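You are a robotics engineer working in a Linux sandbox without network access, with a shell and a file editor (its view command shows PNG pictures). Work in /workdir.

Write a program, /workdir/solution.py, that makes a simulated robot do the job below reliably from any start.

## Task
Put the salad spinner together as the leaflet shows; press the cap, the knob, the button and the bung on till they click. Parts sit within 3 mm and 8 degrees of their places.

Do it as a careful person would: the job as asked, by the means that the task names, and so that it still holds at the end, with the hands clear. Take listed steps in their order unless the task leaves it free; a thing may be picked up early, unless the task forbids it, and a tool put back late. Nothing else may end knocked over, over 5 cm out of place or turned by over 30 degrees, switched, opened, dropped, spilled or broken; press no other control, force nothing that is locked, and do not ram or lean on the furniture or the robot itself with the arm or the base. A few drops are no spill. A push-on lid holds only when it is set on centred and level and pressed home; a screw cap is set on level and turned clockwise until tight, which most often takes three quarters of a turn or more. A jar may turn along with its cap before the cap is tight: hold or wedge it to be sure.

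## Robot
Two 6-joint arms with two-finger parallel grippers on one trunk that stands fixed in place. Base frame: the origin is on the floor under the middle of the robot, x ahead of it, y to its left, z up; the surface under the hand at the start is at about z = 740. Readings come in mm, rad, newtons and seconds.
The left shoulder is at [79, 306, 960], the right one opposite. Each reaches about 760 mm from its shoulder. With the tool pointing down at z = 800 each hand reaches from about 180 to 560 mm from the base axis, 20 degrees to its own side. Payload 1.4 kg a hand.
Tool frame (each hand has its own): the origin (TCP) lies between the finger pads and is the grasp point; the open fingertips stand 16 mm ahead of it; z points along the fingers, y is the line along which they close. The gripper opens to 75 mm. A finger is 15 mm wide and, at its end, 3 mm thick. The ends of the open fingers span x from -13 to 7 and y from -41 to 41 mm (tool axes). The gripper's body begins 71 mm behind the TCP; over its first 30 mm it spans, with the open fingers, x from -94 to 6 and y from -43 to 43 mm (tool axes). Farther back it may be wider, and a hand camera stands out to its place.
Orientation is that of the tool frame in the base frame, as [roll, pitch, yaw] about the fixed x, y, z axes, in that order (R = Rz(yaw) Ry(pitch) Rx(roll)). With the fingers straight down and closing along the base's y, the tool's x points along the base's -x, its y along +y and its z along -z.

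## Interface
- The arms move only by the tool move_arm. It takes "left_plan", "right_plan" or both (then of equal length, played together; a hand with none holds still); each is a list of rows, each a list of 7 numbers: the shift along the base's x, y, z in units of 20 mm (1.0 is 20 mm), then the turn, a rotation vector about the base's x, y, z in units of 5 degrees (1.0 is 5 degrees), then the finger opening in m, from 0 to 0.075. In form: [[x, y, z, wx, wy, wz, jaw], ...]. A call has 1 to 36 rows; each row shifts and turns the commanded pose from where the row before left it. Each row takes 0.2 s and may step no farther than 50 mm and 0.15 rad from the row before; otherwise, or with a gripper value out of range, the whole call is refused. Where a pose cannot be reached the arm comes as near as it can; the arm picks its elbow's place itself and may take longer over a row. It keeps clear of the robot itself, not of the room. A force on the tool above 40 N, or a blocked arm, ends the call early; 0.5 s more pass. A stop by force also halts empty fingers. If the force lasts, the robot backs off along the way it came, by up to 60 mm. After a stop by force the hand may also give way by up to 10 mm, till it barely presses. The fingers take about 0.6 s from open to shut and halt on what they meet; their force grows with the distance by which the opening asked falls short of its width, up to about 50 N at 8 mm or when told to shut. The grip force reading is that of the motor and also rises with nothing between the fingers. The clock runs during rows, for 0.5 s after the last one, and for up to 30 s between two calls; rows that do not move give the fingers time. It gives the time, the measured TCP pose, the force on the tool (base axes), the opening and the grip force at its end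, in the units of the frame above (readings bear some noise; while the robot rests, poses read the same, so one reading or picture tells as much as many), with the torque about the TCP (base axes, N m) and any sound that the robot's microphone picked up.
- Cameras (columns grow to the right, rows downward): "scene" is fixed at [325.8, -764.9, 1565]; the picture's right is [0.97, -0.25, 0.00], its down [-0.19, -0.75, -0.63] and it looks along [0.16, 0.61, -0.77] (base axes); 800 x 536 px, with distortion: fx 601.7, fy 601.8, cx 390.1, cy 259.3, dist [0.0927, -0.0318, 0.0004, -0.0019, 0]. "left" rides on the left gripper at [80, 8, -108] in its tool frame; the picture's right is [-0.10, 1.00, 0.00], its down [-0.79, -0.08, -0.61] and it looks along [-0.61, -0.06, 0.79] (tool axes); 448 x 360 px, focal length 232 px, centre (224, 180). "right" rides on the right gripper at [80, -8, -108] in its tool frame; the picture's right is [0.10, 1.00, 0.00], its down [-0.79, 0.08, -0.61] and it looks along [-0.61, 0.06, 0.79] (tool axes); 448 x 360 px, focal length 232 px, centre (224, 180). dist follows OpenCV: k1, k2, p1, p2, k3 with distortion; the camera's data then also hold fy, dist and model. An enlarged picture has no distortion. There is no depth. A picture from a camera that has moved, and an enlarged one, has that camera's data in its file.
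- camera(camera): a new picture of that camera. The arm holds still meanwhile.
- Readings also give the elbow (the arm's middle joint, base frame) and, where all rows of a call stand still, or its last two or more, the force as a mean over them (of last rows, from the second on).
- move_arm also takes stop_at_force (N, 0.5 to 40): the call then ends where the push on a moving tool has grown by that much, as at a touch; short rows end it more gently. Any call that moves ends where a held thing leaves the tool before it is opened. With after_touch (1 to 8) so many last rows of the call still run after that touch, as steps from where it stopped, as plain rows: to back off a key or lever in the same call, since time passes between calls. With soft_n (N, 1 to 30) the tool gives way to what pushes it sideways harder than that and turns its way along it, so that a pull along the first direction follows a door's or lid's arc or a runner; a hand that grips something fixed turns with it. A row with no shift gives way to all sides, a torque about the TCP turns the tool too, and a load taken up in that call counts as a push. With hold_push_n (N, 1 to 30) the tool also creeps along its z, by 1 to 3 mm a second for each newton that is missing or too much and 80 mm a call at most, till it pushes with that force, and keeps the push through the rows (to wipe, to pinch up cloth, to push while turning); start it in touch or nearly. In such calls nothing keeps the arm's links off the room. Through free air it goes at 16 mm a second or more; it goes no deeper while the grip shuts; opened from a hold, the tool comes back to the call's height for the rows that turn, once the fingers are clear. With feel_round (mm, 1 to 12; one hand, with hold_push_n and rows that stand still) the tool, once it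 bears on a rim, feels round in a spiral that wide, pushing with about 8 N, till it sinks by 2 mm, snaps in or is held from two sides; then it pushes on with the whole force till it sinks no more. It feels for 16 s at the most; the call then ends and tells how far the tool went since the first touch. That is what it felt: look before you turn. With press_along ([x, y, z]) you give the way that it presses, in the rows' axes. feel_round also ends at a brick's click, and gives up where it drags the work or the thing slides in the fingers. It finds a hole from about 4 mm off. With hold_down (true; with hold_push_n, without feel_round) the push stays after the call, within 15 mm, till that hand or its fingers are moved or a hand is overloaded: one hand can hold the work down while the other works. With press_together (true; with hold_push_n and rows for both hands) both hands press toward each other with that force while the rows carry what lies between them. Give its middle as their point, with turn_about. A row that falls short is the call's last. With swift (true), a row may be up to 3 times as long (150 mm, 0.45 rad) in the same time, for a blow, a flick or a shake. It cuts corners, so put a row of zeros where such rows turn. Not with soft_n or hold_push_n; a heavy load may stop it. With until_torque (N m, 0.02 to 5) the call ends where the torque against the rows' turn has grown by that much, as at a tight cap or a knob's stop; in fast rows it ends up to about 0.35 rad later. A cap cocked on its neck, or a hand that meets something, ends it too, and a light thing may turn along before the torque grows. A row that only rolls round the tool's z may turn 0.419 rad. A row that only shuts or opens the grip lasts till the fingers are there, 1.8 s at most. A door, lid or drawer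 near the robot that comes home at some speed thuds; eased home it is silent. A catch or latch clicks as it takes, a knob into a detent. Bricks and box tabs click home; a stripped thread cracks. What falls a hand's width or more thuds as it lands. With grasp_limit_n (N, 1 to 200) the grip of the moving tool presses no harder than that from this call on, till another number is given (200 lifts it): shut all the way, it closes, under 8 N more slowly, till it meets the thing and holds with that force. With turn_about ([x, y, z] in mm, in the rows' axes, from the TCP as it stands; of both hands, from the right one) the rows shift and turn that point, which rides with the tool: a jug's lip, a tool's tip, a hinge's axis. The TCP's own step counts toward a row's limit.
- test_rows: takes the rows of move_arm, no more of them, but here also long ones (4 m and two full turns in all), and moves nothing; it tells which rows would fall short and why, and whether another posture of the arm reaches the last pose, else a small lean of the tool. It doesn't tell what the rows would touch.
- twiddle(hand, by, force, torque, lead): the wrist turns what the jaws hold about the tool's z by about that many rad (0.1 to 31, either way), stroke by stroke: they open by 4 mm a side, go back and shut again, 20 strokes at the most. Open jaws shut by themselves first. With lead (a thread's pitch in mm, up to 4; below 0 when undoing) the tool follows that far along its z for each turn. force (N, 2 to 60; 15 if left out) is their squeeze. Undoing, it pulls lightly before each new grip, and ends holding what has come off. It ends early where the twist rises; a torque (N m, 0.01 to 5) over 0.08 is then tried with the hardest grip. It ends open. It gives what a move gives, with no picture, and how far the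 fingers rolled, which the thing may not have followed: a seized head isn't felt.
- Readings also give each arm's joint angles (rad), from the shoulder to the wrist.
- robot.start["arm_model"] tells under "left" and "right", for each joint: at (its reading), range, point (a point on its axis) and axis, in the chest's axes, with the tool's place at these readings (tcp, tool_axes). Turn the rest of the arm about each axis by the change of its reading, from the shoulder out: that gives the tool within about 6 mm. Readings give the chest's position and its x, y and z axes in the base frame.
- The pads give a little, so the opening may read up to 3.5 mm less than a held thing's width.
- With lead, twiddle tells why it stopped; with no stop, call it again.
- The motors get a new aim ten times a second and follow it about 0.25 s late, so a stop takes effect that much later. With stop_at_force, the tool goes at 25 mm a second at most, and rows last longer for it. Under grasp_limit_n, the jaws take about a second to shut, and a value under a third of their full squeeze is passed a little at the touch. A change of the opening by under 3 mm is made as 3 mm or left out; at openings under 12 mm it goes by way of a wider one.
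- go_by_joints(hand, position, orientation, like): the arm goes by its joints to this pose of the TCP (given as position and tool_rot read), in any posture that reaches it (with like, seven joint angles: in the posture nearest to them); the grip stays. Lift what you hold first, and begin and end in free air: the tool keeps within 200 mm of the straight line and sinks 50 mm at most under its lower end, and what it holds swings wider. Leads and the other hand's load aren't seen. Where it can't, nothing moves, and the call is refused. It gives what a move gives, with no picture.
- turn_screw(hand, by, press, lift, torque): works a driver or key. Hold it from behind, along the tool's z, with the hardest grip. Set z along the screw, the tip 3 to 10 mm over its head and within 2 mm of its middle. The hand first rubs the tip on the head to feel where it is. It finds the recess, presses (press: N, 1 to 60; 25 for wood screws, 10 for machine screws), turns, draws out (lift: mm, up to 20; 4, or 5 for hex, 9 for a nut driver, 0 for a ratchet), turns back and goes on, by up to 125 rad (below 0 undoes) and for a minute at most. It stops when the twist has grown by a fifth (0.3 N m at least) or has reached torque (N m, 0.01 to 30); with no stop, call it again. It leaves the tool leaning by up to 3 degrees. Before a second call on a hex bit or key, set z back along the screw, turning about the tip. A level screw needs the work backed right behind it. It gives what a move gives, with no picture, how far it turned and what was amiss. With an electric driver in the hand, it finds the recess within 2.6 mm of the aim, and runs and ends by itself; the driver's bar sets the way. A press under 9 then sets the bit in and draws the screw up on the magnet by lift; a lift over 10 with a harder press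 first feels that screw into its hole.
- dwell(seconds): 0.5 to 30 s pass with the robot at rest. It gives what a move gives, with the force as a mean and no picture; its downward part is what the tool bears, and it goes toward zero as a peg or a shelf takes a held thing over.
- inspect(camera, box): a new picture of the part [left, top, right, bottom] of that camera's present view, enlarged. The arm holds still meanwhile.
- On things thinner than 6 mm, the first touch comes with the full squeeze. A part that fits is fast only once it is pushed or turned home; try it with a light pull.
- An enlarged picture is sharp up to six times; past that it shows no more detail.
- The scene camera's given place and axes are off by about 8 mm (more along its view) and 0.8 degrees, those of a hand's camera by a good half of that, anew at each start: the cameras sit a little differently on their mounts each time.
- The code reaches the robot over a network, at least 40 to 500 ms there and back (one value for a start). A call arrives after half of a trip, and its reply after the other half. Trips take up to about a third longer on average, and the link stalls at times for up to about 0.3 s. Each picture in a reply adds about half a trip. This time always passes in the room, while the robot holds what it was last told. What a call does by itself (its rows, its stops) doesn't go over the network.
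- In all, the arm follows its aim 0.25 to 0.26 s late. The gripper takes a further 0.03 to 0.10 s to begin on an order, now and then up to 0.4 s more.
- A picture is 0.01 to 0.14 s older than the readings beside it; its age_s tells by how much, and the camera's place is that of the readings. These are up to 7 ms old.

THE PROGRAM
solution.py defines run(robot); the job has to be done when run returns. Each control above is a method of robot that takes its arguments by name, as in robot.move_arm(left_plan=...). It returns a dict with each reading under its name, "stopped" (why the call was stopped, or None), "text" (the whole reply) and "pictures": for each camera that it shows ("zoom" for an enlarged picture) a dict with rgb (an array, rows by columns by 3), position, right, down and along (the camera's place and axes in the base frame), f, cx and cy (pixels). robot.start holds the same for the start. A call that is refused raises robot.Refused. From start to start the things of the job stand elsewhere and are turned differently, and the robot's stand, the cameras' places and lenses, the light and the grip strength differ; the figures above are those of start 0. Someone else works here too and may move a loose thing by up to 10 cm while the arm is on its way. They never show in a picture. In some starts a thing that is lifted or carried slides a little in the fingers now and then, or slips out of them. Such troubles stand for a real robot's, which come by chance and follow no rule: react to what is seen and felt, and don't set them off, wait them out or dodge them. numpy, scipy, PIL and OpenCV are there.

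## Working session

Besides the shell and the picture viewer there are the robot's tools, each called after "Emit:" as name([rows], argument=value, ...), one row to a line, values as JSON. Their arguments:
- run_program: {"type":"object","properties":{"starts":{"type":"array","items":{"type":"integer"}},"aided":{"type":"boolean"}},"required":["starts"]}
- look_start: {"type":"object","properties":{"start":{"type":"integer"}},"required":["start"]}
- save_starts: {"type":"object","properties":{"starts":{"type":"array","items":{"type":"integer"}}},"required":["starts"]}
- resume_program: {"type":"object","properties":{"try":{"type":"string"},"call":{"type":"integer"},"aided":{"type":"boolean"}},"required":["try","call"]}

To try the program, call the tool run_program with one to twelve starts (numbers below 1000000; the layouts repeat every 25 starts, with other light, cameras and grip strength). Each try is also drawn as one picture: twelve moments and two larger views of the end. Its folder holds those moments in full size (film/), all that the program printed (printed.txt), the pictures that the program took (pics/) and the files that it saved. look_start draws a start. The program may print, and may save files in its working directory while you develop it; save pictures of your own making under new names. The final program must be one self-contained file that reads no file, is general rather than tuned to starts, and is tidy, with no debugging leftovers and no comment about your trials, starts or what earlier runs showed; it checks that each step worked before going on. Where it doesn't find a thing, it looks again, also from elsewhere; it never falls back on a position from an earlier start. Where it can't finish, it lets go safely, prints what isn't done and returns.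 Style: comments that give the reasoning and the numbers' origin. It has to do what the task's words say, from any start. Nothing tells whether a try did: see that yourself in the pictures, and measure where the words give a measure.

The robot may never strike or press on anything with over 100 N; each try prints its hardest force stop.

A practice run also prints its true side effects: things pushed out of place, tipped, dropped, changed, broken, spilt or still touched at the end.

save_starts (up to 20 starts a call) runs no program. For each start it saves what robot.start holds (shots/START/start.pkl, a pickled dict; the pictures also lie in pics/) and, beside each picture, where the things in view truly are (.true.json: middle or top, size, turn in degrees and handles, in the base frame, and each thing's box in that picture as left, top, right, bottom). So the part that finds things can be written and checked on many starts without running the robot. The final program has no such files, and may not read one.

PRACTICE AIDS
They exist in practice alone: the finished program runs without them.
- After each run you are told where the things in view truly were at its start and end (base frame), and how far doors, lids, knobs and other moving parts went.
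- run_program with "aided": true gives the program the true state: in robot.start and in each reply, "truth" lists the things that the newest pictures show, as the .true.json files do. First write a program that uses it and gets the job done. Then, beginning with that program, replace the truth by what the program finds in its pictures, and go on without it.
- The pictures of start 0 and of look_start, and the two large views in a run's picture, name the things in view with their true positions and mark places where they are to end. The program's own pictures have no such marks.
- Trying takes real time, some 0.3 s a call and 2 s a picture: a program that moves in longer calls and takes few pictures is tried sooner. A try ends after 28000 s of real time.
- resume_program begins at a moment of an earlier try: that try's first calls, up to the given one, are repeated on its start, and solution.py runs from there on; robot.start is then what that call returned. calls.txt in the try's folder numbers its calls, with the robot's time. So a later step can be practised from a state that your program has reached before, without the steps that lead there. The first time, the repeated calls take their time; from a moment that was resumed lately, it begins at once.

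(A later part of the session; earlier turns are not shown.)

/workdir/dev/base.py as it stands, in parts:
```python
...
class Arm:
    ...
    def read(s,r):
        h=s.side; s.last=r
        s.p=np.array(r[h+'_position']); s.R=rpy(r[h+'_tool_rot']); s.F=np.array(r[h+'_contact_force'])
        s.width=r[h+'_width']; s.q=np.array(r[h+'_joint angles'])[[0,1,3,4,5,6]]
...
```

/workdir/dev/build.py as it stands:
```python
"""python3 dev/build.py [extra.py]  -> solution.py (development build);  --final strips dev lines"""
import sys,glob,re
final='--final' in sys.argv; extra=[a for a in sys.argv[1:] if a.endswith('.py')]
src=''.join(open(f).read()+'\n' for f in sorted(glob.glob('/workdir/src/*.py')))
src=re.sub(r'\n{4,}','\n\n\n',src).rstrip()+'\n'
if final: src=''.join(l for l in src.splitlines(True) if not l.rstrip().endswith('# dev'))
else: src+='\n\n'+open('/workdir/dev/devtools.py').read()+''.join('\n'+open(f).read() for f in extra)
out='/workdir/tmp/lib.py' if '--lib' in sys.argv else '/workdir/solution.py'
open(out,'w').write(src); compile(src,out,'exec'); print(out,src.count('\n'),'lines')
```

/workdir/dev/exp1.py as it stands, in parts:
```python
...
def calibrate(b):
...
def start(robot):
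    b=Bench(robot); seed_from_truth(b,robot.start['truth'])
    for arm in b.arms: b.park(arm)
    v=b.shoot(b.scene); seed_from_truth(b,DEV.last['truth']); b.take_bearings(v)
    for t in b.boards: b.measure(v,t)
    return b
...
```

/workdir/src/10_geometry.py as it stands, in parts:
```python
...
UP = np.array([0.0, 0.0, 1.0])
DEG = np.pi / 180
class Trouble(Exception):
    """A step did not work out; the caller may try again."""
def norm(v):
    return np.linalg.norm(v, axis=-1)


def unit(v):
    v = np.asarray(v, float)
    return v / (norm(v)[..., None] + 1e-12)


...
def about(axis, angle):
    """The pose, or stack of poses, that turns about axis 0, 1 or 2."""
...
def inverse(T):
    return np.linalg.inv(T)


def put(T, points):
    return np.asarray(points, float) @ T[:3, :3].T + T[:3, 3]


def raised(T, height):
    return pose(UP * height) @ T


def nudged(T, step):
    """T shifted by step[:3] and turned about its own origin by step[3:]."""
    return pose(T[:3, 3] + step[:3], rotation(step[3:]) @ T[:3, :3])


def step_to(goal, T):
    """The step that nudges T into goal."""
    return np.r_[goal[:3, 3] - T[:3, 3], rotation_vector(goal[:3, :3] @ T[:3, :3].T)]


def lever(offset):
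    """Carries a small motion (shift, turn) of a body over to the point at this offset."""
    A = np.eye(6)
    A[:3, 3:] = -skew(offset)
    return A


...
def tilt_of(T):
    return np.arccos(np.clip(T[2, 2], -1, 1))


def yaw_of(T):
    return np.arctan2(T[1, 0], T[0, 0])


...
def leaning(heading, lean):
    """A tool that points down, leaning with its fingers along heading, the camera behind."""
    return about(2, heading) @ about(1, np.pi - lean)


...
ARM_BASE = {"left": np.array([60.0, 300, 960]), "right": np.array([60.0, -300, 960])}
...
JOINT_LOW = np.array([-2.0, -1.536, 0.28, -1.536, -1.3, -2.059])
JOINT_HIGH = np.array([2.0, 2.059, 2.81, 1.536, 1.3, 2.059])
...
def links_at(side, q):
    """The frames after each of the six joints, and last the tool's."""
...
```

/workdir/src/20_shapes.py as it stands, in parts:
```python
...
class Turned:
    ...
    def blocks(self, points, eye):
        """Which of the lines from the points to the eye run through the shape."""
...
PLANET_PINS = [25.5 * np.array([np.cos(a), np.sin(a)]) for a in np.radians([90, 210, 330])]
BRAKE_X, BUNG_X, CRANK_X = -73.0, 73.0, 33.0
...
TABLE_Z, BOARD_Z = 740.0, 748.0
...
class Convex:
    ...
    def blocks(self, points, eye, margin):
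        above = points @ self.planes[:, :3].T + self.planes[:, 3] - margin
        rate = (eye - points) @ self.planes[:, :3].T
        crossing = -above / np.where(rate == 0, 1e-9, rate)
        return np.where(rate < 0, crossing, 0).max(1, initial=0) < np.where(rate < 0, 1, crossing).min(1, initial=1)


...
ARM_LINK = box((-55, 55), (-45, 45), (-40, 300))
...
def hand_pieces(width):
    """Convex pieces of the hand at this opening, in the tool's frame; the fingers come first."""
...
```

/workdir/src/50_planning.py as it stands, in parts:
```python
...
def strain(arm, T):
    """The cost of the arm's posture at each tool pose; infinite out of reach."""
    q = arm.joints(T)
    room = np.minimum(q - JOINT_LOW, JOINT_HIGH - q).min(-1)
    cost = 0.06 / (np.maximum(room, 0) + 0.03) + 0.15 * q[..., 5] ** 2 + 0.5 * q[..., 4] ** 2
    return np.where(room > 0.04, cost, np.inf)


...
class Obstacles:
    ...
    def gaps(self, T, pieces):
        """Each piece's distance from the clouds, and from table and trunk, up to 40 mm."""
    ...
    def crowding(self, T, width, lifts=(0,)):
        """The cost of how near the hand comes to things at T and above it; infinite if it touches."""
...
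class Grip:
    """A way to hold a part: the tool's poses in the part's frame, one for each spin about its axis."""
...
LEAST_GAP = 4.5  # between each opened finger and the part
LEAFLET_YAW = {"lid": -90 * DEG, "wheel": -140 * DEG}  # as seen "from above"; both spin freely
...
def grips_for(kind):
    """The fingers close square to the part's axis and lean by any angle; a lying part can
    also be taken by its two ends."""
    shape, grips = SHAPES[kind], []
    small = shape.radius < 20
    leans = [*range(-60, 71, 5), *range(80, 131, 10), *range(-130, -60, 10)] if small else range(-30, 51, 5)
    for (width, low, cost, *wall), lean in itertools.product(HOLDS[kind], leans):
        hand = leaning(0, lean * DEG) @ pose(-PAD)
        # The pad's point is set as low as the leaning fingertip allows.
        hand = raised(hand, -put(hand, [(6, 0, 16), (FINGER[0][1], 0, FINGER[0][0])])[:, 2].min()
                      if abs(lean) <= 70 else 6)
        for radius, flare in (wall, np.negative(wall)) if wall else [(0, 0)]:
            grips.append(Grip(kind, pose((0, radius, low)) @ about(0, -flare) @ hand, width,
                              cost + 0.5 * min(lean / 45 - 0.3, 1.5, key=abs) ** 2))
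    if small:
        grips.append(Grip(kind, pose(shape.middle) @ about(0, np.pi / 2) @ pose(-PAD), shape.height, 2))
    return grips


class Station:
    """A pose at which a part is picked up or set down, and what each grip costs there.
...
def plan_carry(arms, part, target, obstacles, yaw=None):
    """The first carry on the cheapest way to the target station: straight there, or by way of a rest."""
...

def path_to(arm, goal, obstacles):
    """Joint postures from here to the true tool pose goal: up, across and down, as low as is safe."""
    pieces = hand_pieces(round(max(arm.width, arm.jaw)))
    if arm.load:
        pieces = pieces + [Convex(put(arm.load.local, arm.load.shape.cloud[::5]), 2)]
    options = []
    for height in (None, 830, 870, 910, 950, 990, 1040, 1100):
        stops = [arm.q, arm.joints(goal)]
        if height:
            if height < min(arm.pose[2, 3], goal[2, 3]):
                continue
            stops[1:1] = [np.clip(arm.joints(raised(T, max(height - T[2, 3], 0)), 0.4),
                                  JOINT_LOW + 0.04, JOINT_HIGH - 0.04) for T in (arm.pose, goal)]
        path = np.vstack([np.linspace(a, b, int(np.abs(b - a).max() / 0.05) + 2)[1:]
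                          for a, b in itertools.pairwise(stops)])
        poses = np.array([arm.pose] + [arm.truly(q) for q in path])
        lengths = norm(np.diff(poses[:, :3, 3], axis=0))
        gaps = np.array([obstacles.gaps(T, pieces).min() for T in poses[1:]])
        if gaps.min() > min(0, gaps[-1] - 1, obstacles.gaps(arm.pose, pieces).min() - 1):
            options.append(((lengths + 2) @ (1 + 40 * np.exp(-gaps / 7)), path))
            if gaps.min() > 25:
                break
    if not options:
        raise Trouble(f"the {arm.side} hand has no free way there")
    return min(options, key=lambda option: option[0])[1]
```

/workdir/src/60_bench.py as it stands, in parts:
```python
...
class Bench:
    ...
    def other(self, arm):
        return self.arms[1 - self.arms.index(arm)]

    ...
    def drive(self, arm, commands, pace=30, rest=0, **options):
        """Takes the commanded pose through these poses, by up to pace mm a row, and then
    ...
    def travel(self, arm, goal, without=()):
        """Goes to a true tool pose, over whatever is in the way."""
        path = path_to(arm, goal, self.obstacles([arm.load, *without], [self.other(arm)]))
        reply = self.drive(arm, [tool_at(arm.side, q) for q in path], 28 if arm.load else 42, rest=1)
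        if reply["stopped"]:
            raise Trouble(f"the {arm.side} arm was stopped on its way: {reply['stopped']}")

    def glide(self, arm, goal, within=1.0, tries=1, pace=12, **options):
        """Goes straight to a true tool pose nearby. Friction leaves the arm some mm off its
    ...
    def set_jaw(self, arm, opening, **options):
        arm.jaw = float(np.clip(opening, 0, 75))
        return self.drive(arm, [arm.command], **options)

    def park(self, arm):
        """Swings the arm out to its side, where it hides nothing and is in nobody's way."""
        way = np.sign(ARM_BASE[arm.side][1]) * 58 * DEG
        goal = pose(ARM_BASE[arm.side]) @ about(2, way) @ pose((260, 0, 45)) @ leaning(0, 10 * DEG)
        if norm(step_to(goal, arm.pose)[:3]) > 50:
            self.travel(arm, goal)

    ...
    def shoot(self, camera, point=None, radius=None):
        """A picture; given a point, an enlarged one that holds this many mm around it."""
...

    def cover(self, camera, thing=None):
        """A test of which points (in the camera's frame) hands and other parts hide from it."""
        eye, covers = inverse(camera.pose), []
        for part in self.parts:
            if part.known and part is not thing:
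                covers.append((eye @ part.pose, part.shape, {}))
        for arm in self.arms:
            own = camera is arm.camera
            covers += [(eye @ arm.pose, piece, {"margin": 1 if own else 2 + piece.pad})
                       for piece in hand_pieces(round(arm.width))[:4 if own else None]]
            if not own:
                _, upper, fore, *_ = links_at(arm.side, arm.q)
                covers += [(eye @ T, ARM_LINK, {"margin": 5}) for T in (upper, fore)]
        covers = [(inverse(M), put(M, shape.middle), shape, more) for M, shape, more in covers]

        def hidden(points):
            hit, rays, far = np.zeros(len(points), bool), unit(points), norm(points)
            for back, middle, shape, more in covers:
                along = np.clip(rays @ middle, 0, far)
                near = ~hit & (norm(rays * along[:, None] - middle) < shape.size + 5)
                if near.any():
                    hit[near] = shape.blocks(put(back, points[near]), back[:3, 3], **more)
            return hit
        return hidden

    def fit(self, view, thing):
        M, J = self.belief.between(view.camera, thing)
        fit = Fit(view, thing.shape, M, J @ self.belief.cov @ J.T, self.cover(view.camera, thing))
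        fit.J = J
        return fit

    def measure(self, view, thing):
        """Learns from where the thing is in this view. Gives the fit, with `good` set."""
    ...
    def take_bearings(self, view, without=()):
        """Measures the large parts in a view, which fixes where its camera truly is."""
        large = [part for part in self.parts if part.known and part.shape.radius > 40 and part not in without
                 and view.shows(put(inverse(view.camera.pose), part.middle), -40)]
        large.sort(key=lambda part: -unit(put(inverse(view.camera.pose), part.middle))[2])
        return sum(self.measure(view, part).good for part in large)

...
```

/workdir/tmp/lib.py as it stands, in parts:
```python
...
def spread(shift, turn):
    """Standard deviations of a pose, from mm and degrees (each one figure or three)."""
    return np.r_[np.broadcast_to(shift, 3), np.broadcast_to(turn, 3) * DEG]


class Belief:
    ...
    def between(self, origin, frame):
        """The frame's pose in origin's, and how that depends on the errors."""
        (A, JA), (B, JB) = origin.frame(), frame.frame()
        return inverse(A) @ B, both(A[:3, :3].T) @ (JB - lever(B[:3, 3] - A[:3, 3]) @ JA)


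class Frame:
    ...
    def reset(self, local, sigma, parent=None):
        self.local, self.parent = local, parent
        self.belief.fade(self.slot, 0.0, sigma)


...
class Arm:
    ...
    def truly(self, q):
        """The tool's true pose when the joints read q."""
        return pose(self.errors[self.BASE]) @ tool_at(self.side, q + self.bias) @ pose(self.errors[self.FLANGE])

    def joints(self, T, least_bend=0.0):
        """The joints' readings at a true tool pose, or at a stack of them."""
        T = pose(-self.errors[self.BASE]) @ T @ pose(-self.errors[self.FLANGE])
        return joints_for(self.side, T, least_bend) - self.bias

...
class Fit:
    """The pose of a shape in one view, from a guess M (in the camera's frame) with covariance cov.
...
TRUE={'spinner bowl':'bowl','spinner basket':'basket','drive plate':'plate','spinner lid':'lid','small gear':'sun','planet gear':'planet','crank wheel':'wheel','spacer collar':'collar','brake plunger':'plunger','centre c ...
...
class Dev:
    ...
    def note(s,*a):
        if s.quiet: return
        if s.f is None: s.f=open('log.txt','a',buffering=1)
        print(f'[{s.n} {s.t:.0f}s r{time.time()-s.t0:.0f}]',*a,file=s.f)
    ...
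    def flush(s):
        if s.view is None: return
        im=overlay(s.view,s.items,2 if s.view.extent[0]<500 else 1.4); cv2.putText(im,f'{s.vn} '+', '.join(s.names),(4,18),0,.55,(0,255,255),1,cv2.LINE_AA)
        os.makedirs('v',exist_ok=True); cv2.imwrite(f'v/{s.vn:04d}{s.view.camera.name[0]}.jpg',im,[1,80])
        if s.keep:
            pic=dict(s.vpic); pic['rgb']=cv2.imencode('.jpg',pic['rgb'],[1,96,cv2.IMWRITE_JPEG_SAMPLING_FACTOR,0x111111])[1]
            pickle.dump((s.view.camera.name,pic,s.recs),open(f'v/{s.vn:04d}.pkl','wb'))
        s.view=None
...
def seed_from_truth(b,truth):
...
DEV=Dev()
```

View /workdir/tmp/m.png

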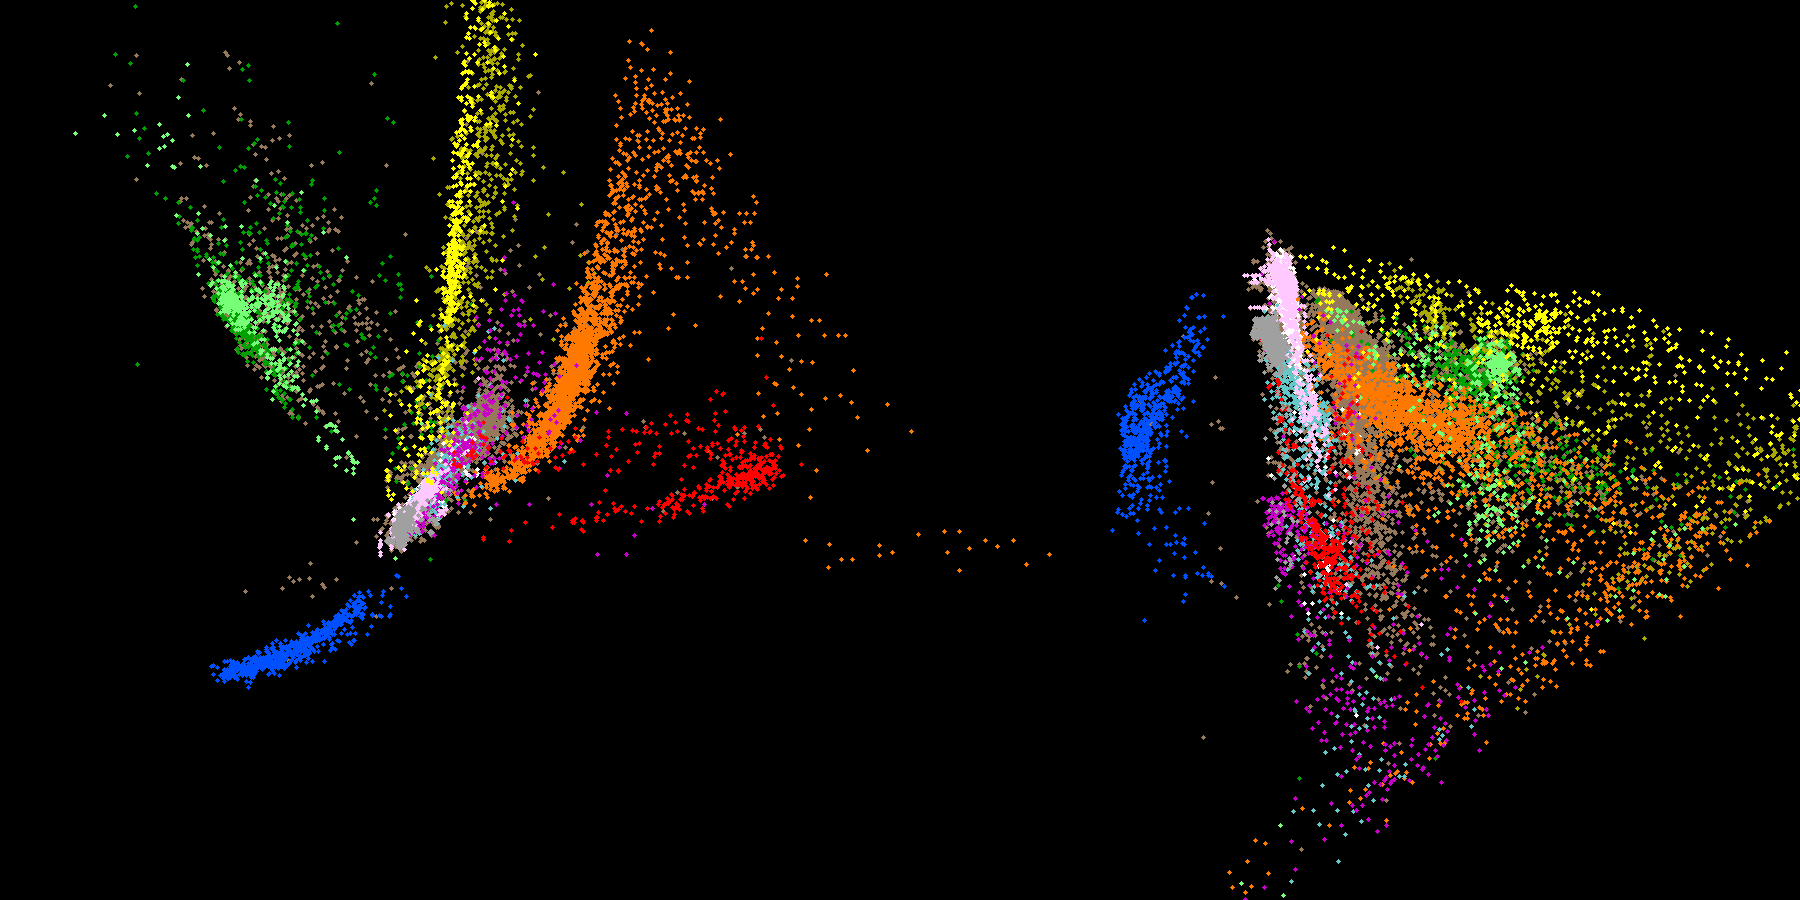

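```bash
cd /workdir && python3 - <<'E'
s=open('src/50_planning.py').read()
s=s.replace('''                              cost + 0.5 * min(lean / 45 - 0.3, 1.5, key=abs) ** 2))
''','''                              cost + 0.5 * min(lean / 45 - 0.3, 1.5, key=abs) ** 2))
        if small and abs(lean) >= 40:  # a shallower hold, for a part that lies beside a board
            grips.append(Grip(kind, grips[-1].holds[0] @ pose(-2.5 * UP), width, grips[-1].cost + 2))
''')
s=s.replace("def path_to(",'''def lifted(arm, T, height):
    """The posture with the tool so far above T, or as near to that as the arm gets."""
    return np.clip(arm.joints(raised(T, height), 0.4), JOINT_LOW + 0.04, JOINT_HIGH - 0.04)


def path_to(''')
s=s.replace('''            stops[1:1] = [np.clip(arm.joints(raised(T, max(height - T[2, 3], 0)), 0.4),
                                  JOINT_LOW + 0.04, JOINT_HIGH - 0.04) for T in (arm.pose, goal)]
''','''            stops[1:1] = [lifted(arm, T, max(height - T[2, 3], 0)) for T in (arm.pose, goal)]
''')
s+='''

def viewpoint(arm, points, obstacles, hidden_from, besides):
    """A tool pose from which the arm's camera sees these points well, across the lines of
    sight `besides`; hidden_from(eye, points) tells which are covered. None if there is none."""
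    middle, mount = points.mean(0), arm.camera.local[:3, 3]
    way = np.arctan2(*(middle - ARM_BASE[arm.side])[1::-1])
    # The lines of sight pass over or between the open fingers.
    heading, lean, up, aside, far = np.array(list(itertools.product(
        range(-75, 76, 25), range(0, 70, 13), (14, 30), (-20, 0, 20), (210, 280, 360, 460)))).T
    tools = leaning(way + heading * DEG, lean * DEG)
    rays = (tools @ about(1, -up * DEG) @ about(0, aside * DEG))[:, :3, 2]
    eyes = middle - far[:, None] * rays
    tools[:, :3, 3] = eyes - tools[:, :3, :3] @ mount
    alike = np.max([np.abs(rays @ other) for other in besides] + [0 * far], axis=0)
    # Seen from 30 degrees above, both rims and walls show.
    bounds = strain(arm, tools) + far / 200 + 4 * alike ** 2 + 8 * (rays[:, 2] + 0.5) ** 2
    bounds[tools[:, 2, 3] < TABLE_Z + 70] = np.inf
    best, limit = None, 12
    for i in np.argsort(bounds)[:200]:
        if bounds[i] >= limit:
            break
        gap = obstacles.gaps(tools[i], hand_pieces(75)).min()
        if gap > 20:
            cost = bounds[i] + (40 - gap) / 20 + 7 * hidden_from(eyes[i], points).mean()
            if cost < limit:
                best, limit = tools[i], cost
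    return best
'''
open('src/50_planning.py','w').write(s)
s=open('src/60_bench.py').read()
i=s.index('    def cover('); j=s.index('    def fit(')
s=s[:i]+'''    def cover(self, camera, thing=None):
        """Gives hidden(eye, points): which points the hands and the other parts hide from an eye."""
        covers = [(part.pose, part.shape, {}) for part in self.parts if part.known and part is not thing]
        for arm in self.arms:
            own = camera is arm.camera
            covers += [(arm.pose, piece, {"margin": 1 if own else 2})
                       for piece in hand_pieces(round(arm.width))[:5 if own else None]]
            if not own:
                covers += [(T, ARM_LINK, {"margin": 5}) for T in links_at(arm.side, arm.q)[1:3]]
        covers = [(inverse(T), put(T, shape.middle), shape, more) for T, shape, more in covers]

        def hidden(eye, points):
            hit, rays, far = np.zeros(len(points), bool), unit(points - eye), norm(points - eye)
            for back, middle, shape, more in covers:
                along = np.clip(rays @ (middle - eye), 0, far)
                near = ~hit & (norm(eye + rays * along[:, None] - middle) < shape.size + 5)
                if near.any():
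                    hit[near] = shape.blocks(put(back, points[near]), put(back, eye), **more)
            return hit
        return hidden

'''+s[j:]
s=s.replace('''        fit = Fit(view, thing.shape, M, J @ self.belief.cov @ J.T, self.cover(view.camera, thing))
''','''        eye, hidden = view.camera.pose, self.cover(view.camera, thing)
        fit = Fit(view, thing.shape, M, J @ self.belief.cov @ J.T, lambda points: hidden(eye[:3, 3], put(eye, points)))
''')
open('src/60_bench.py','w').write(s)
E
cat > src/80_handling.py <<'E'

# ======================================================================================
# Taking parts and fitting them
# ======================================================================================


class Seat:
    """Where a part goes: at `offset` on `base`, along the pin, shaft or socket of `guide`.

    It first meets that guide `entry` mm above its seat and is clear of all at `rise`. It may
    be let go at any of `drops` above the seat, and slides down the rest of the way."""

    def __init__(self, part, base, offset, guide, entry, rise, drops=(0,), clicks=False):
        self.part, self.base, self.offset, self.guide = part, base, np.array(offset, float), guide
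        self.entry, self.rise, self.drops, self.clicks = entry, rise, drops, clicks

    @property
    def pose(self):
        """On the guide's axis, at the height that the base gives it."""
        T = self.base.pose @ pose(self.offset)
        return T if self.guide is self.base else self.guide.pose @ pose(UP * put(inverse(self.guide.pose), T[:3, 3]))


def leaflet(bench):
    """The seats in the leaflet's order."""
    bowl, basket, plate, lid, sun, wheel, collar, knob, cap, plunger, button, bung = map(bench.part, (
        "bowl", "basket", "plate", "lid", "sun", "wheel", "collar", "knob", "cap", "plunger", "button", "bung"))
    planets = [part for part in bench.parts if part.kind == "planet"]
    return [
        Seat(basket, bowl, (0, 0, 7), bowl, 15, 108, (0, 4, 8)),
        Seat(plate, basket, (0, 0, 72.7), basket, 5.3, 35),
        Seat(lid, bowl, (0, 0, 92), plate, 54, 65),
        Seat(sun, lid, (0, 0, 11), plate, 51, 62, (0, 15, 30)),
        *[Seat(planet, lid, (*at, 11), lid, 16, 28, (0, 4, 8)) for planet, at in zip(planets, PLANET_PINS)],
        Seat(wheel, lid, (0, 0, 11), plate, 51, 62, (0, 4)),
        Seat(collar, wheel, (0, 0, 33), plate, 18, 29, (0, 4)),
        Seat(cap, collar, (0, 0, 9), plate, 9, 22, clicks=True),
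        Seat(knob, wheel, (CRANK_X, 0, 25), wheel, 16, 28, clicks=True),
        Seat(plunger, lid, (BRAKE_X, 0, -4), lid, 29, 42, (18,)),
        Seat(button, lid, (BRAKE_X, 0, 12), lid, 13, 26, clicks=True),
        Seat(bung, lid, (BUNG_X, 0, 12), lid, 6, 20, clicks=True),
    ]


def look_at(bench, camera, things, point, radius):
    """Measures these things in one enlarged picture; gives those that were seen."""
    view = bench.shoot(camera, point, radius)
    return [thing for thing in things if bench.measure(view, thing).good]


def take(bench, part, carry):
    arm, grip = carry.arm, carry.grip
    bench.park(bench.other(arm))
    obstacles = bench.obstacles([part])
    gap = min((9, 6.5, LEAST_GAP), key=lambda gap: obstacles.crowding(
        part.pose @ carry.take, grip.width + 2 * gap, (0, 15)) - 0.2 * gap)
    arm.jaw = grip.width + 2 * gap
    over = max(put(part.pose, part.shape.cloud)[:, 2].max() + 30 - (part.pose @ carry.take)[2, 3], 25)
    bench.travel(arm, arm.truly(lifted(arm, part.pose @ carry.take, over)))
    bench.take_bearings(bench.shoot(arm.camera), [part])
    if not look_at(bench, arm.camera, [part], part.middle, part.shape.size + 12):
        raise Trouble(f"the {part.name} is not where it was")
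    look_at(bench, bench.scene, [part], part.middle, part.shape.size + 20)
    bench.glide(arm, raised(part.pose @ carry.take, 10))
    look_at(bench, arm.camera, [part], part.middle, part.shape.size + 8)
    bench.glide(arm, raised(part.pose @ carry.take, 3), pace=6)
    bench.glide(arm, part.pose @ carry.take, 0.8, tries=3, pace=4)
    DEV.note("at grasp, off", step_to(part.pose @ carry.take, arm.pose) / spread(1, 1))  # dev
    held = inverse(carry.take)
    held[[0, 2], 3] = (inverse(arm.pose) @ part.pose)[[0, 2], 3]
    bench.set_jaw(arm, 0, rest=1)
    if abs(arm.width - grip.width + 1) > 3:
        raise Trouble(f"the fingers did not get the {part.name}")
    part.reset(held, spread((1.2, 0.4, 1.2), (1.5, 3, 1.5)), arm)
    arm.load = part
    bench.glide(arm, raised(arm.pose, 22), pace=8)
    look_at(bench, arm.camera, [part], part.middle, part.shape.size + 8)
    DEV.note("in hand", step_to(part.local, inverse(carry.take)) / spread(1, 1))  # dev


def misfit(bench, seat):
    """The held part's place in its seat's axes, its slant, and the doubt about its sideways place."""
    M = inverse(seat.pose) @ seat.part.pose
    G, J = bench.belief.between(seat.guide, seat.part)
    doubt = np.sqrt(np.linalg.eigvalsh((J @ bench.belief.cov @ J.T)[:2, :2]).max())
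    return M[:3, 3], tilt_of(M), doubt


def steer(bench, arm, seat, height, pace=4, **options):
    """Moves the held part towards this height on its seat's axis."""
    part, T = seat.part.pose, seat.pose
    turn = np.cross(part[:3, 2], T[:3, 2])
    if norm(turn) < 0.8 * DEG:  # the wrist's friction would swallow so small a turn
        turn[:] = 0
    step = lever(arm.pose[:3, 3] - part[:3, 3]) @ np.r_[put(T, UP * height) - part[:3, 3], turn]
    reply = bench.drive(arm, [nudged(arm.command, step)], pace, **options)
    at, slant, doubt = misfit(bench, seat)  # dev
    DEV.note(f"  steer {height:.1f}: at", at, f"slant {slant / DEG:.1f} doubt {doubt:.2f} lag", step_to(arm.command, arm.read) / spread(1, 1))  # dev
    return reply


def fit_on(bench, seat, carry):
    arm, part = carry.arm, seat.part
    helper = bench.other(arm)
    goal = seat.pose @ carry.leave @ inverse(carry.take) @ inverse(part.local)
    bench.travel(arm, raised(goal, seat.rise))
    part.doubt(spread((1.5, 0.2, 1.5), (1, 4, 1)))
    guides = list(dict.fromkeys([seat.base, seat.guide] + ([bench.part("lid")] if bench.part("lid").parent else [])))

    def look(camera):
        mouth = (part.middle + put(seat.pose, UP * seat.entry)) / 2
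        look_at(bench, camera, guides + [part], mouth, part.shape.size + 18)
        at, slant, doubt = misfit(bench, seat)  # dev
        DEV.note("  seen at", at, f"slant {slant / DEG:.1f} doubt {doubt:.2f}")  # dev
    bench.take_bearings(bench.shoot(arm.camera), [part])
    look(arm.camera)
    look(bench.scene)
    steer(bench, arm, seat, seat.entry + 6, 12)
    points = np.r_[put(part.pose, part.shape.cloud[::7] * [1.05, 1.05, 1])]
    spot = viewpoint(helper, points, bench.obstacles(arms=[arm]), bench.cover(helper.camera, part),
                     [unit(part.middle - arm.camera.pose[:3, 3])])
    cameras = [arm.camera, bench.scene]
    if spot is not None:
        helper.jaw = 75
        bench.travel(helper, spot)
        bench.take_bearings(bench.shoot(helper.camera), [part])
        cameras.append(helper.camera)
    for height in (3.5, 2):
        steer(bench, arm, seat, seat.entry + height)
        for camera in cameras:
            look(camera)
    for _ in range(4):
        if norm(misfit(bench, seat)[0][:2]) < 0.35:
            break
        steer(bench, arm, seat, seat.entry + 1.5)
    for height in [seat.entry - 1, seat.entry - 3.5] + list(np.arange(seat.entry - 7, carry.drop, -8)) + [carry.drop]:
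        steer(bench, arm, seat, max(height, carry.drop))
    for camera in cameras:
        look(camera)
    if seat.clicks:
        for depth in range(5):
            reply = bench.drive(arm, [raised(arm.command, -3)], 1.5)
            DEV.note("press", misfit(bench, seat), reply["text"][-300:])  # dev
        for camera in cameras:
            look(camera)
    bench.set_jaw(arm, carry.grip.width + 2 * LEAST_GAP - 1, rest=1)
    arm.load = None
    part.reset(inverse(seat.base.pose) @ seat.pose @ about(2, yaw_of(inverse(seat.pose) @ part.pose)),
               spread((0.4, 0.4, 2), (0.5, 0.5, 3)), seat.base)
    arm.command = arm.read
    bench.glide(arm, raised(arm.pose, seat.rise - carry.drop + 5), pace=10)
    for camera in cameras:
        look(camera)
    DEV.note("seated", part.name, step_to(part.local, pose(seat.offset)) / spread(1, 1))  # dev
E
cat > dev/exp2.py <<'E'
exec(open('/workdir/dev/exp1.py').read().split('def run(')[0])
def run(robot):
    b=start(robot); calibrate(b); seed_from_truth(b,DEV.newest)
    if not b.boards[1].known:
        B=b.boards[0].local; b.boards[1].local=pose((0,556*np.sign(b.part('bowl').pose[1,3]-B[1,3]),0))@B; b.boards[1].known=True
    try:
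        for seat in leaflet(b):
            p=seat.part
            if p.kind in('knob','plunger'): continue
            ob=b.obstacles([p]); st=Station(seat.pose,ob,seat.rise,seat.drops)
            c=plan_carry(b.arms,p,st,ob,LEAFLET_YAW.get(p.kind))
            DEV.note('=====',p.name,c.arm.side,'lean',np.degrees(np.arctan2(-c.take[2,0],-c.take[2,2])),'w',c.grip.width,'drop',c.drop,'cost',c.cost)
            take(b,p,c); fit_on(b,seat,c)
            DEV.note('truth',[(t['name'],t['centre'],t.get('tilt')) for t in DEV.newest if TRUE.get(t['name']) in(p.kind,'bowl')])
            if p.kind=='lid': break
    finally: DEV.flush()
E
python3 dev/build.py dev/exp2.py; cat > dev/lg.sh <<'E'
#!/bin/bash
# lg.sh [run] from to : log lines by call number
d=$(ls -d /workdir/runs/$1* | tail -1); awk -v a=$2 -v b=$3 '{n=substr($1,2)+0; if(n>=a&&n<=b) print}' $d/log.txt | sed -E 's/^\[([0-9]+) [^]]*\]/\1/; s/ +/ /g; s/\[ /[/g' | cut -c1-${4:-170}
E
chmod +x dev/lg.sh
```

```text
/workdir/solution.py 1395 lines
```

Emit:
run_program(starts=[1], aided=true)

```text
start 1: the program crashed; ended at 58 s after 30 calls; force stops 0; side effects: none; picture: runs/010_start1/film.png
truly, at the start (base frame, mm): spinner bowl middle [508.0, 40.0, 790.0], turned -90.0 degrees; spinner basket middle [586.0, 380.0, 787.0], turned -90.0 degrees; drive plate middle [430.0, 256.0, 785.0], turned -90.0 degrees; spinner lid middle [570.0, -283.0, 761.0], turned -90.0 degrees; small gear middle [617.0, -115.0, 757.0], turned 20.0 degrees; planet gear middle [573.0, -128.0, 757.0], turned -90.0 degrees; planet gear middle [498.0, -118.0, 757.0], turned -8.0 degrees; planet gear middle [428.0, -91.0, 757.0], turned 43.0 degrees; crank wheel middle [386.0, -325.0, 768.0], turned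 119.0 degrees; spacer collar middle [433.0, -208.0, 752.0], turned -90.0 degrees; brake plunger middle [623.0, 69.0, 751.0], turned 112.0 degrees; centre cap middle [373.0, -142.0, 755.0], turned -52.0 degrees; crank knob middle [638.0, 160.0, 754.0], turned -140.0 degrees; brake button middle [453.0, 428.0, 759.0], turned -90.0 degrees; bung middle [367.0, 460.0, 759.0], turned -176.0 degrees; gear board middle [508.0, -238.0, 744.0], turned -90.0 degrees
truly, at the end (base frame, mm): spinner bowl middle [508.0, 40.0, 790.0], turned -90.0 degrees; spinner basket middle [602.0, 354.0, 787.0], turned -90.0 degrees; drive plate middle [430.0, 256.0, 785.0], turned -90.0 degrees; spinner lid middle [570.0, -283.0, 761.0], turned -90.0 degrees; small gear middle [617.0, -115.0, 757.0], turned 20.0 degrees; planet gear middle [573.0, -128.0, 757.0], turned -90.0 degrees; planet gear middle [498.0, -118.0, 757.0], turned -8.0 degrees; planet gear middle [428.0, -91.0, 757.0], turned 43.0 degrees; crank wheel middle [386.0, -325.0, 768.0], turned 119.0 degrees; spacer collar middle [433.0, -208.0, 752.0], turned -90.0 degrees; brake plunger middle [623.0, 69.0, 751.0], turned 112.0 degrees; centre cap middle [373.0, -142.0, 755.0], turned -52.0 degrees; crank knob middle [638.0, 160.0, 754.0], turned -140.0 degrees; brake button middle [453.0, 428.0, 759.0], turned -90.0 degrees; bung middle [367.0, 460.0, 759.0], turned -176.0 degrees; basket board middle [508.0, 318.0, 744.0], turned -90.0 degrees
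Traceback (most recent call last):
  File "solution.py", line 1392, in run
    take(b,p,c); fit_on(b,seat,c)
    ~~~~^^^^^^^
  File "solution.py", line 1223, in take
    raise Trouble(f"the {part.name} is not where it was")
<run_path>.Trouble: the basket is not where it was
```

```bash
cd /workdir; dev/lg.sh 010 27 400 | head -150
```

```text
27 move r 18 [-173.48 -353.85 97.81] -> [198.4 -509.3 1004.5] F [1.5 -1.6 1.1] w 40.1 0.2 
27 ===== basket left lean 20.00000000000001 w 18 drop 0.0 cost 1.120151289548447
28 move l 18 [386.94 -154.89 -146.48] -> [581. 382. 865.5] F [0.3 -0.1 1.3] w 35.9 0.1 
30 fit left px1.6 basket m0.20 n580 s0.8 BAD d [1.64 -1.59 1.7 ] [-0.03 -0.12 0.02]
```

```bash
cd /workdir; ls; ls src dev runs; wc -l src/*.py dev/*.py
```

```text
dev
pics
runs
shots
solution.py
src
start0
tmp
dev:
__pycache__
ba.py
base.py
build.py
camfit.py
devtools.py
errfit.py
errfit2.py
exp1.py
exp2.py
fingerfit.py
lg.sh
mont.py
plantest.py
shapes0.py
vis.py

runs:
001_start0
004_start0
005_start1
006_start1
007_start26
007_start30
007_start5
008_start1
009_start1
010_start1

src:
10_geometry.py
20_shapes.py
30_belief.py
40_fitting.py
50_planning.py
60_bench.py
80_handling.py
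   163 src/10_geometry.py
   197 src/20_shapes.py
   177 src/30_belief.py
   154 src/40_fitting.py
   290 src/50_planning.py
   174 src/60_bench.py
   154 src/80_handling.py
    67 dev/ba.py
    76 dev/base.py
     9 dev/build.py
    51 dev/camfit.py
    61 dev/devtools.py
    49 dev/errfit.py
    26 dev/errfit2.py
    48 dev/exp1.py
    16 dev/exp2.py
    52 dev/fingerfit.py
    13 dev/mont.py
    41 dev/plantest.py
    34 dev/shapes0.py
   124 dev/vis.py
  1976 total
```

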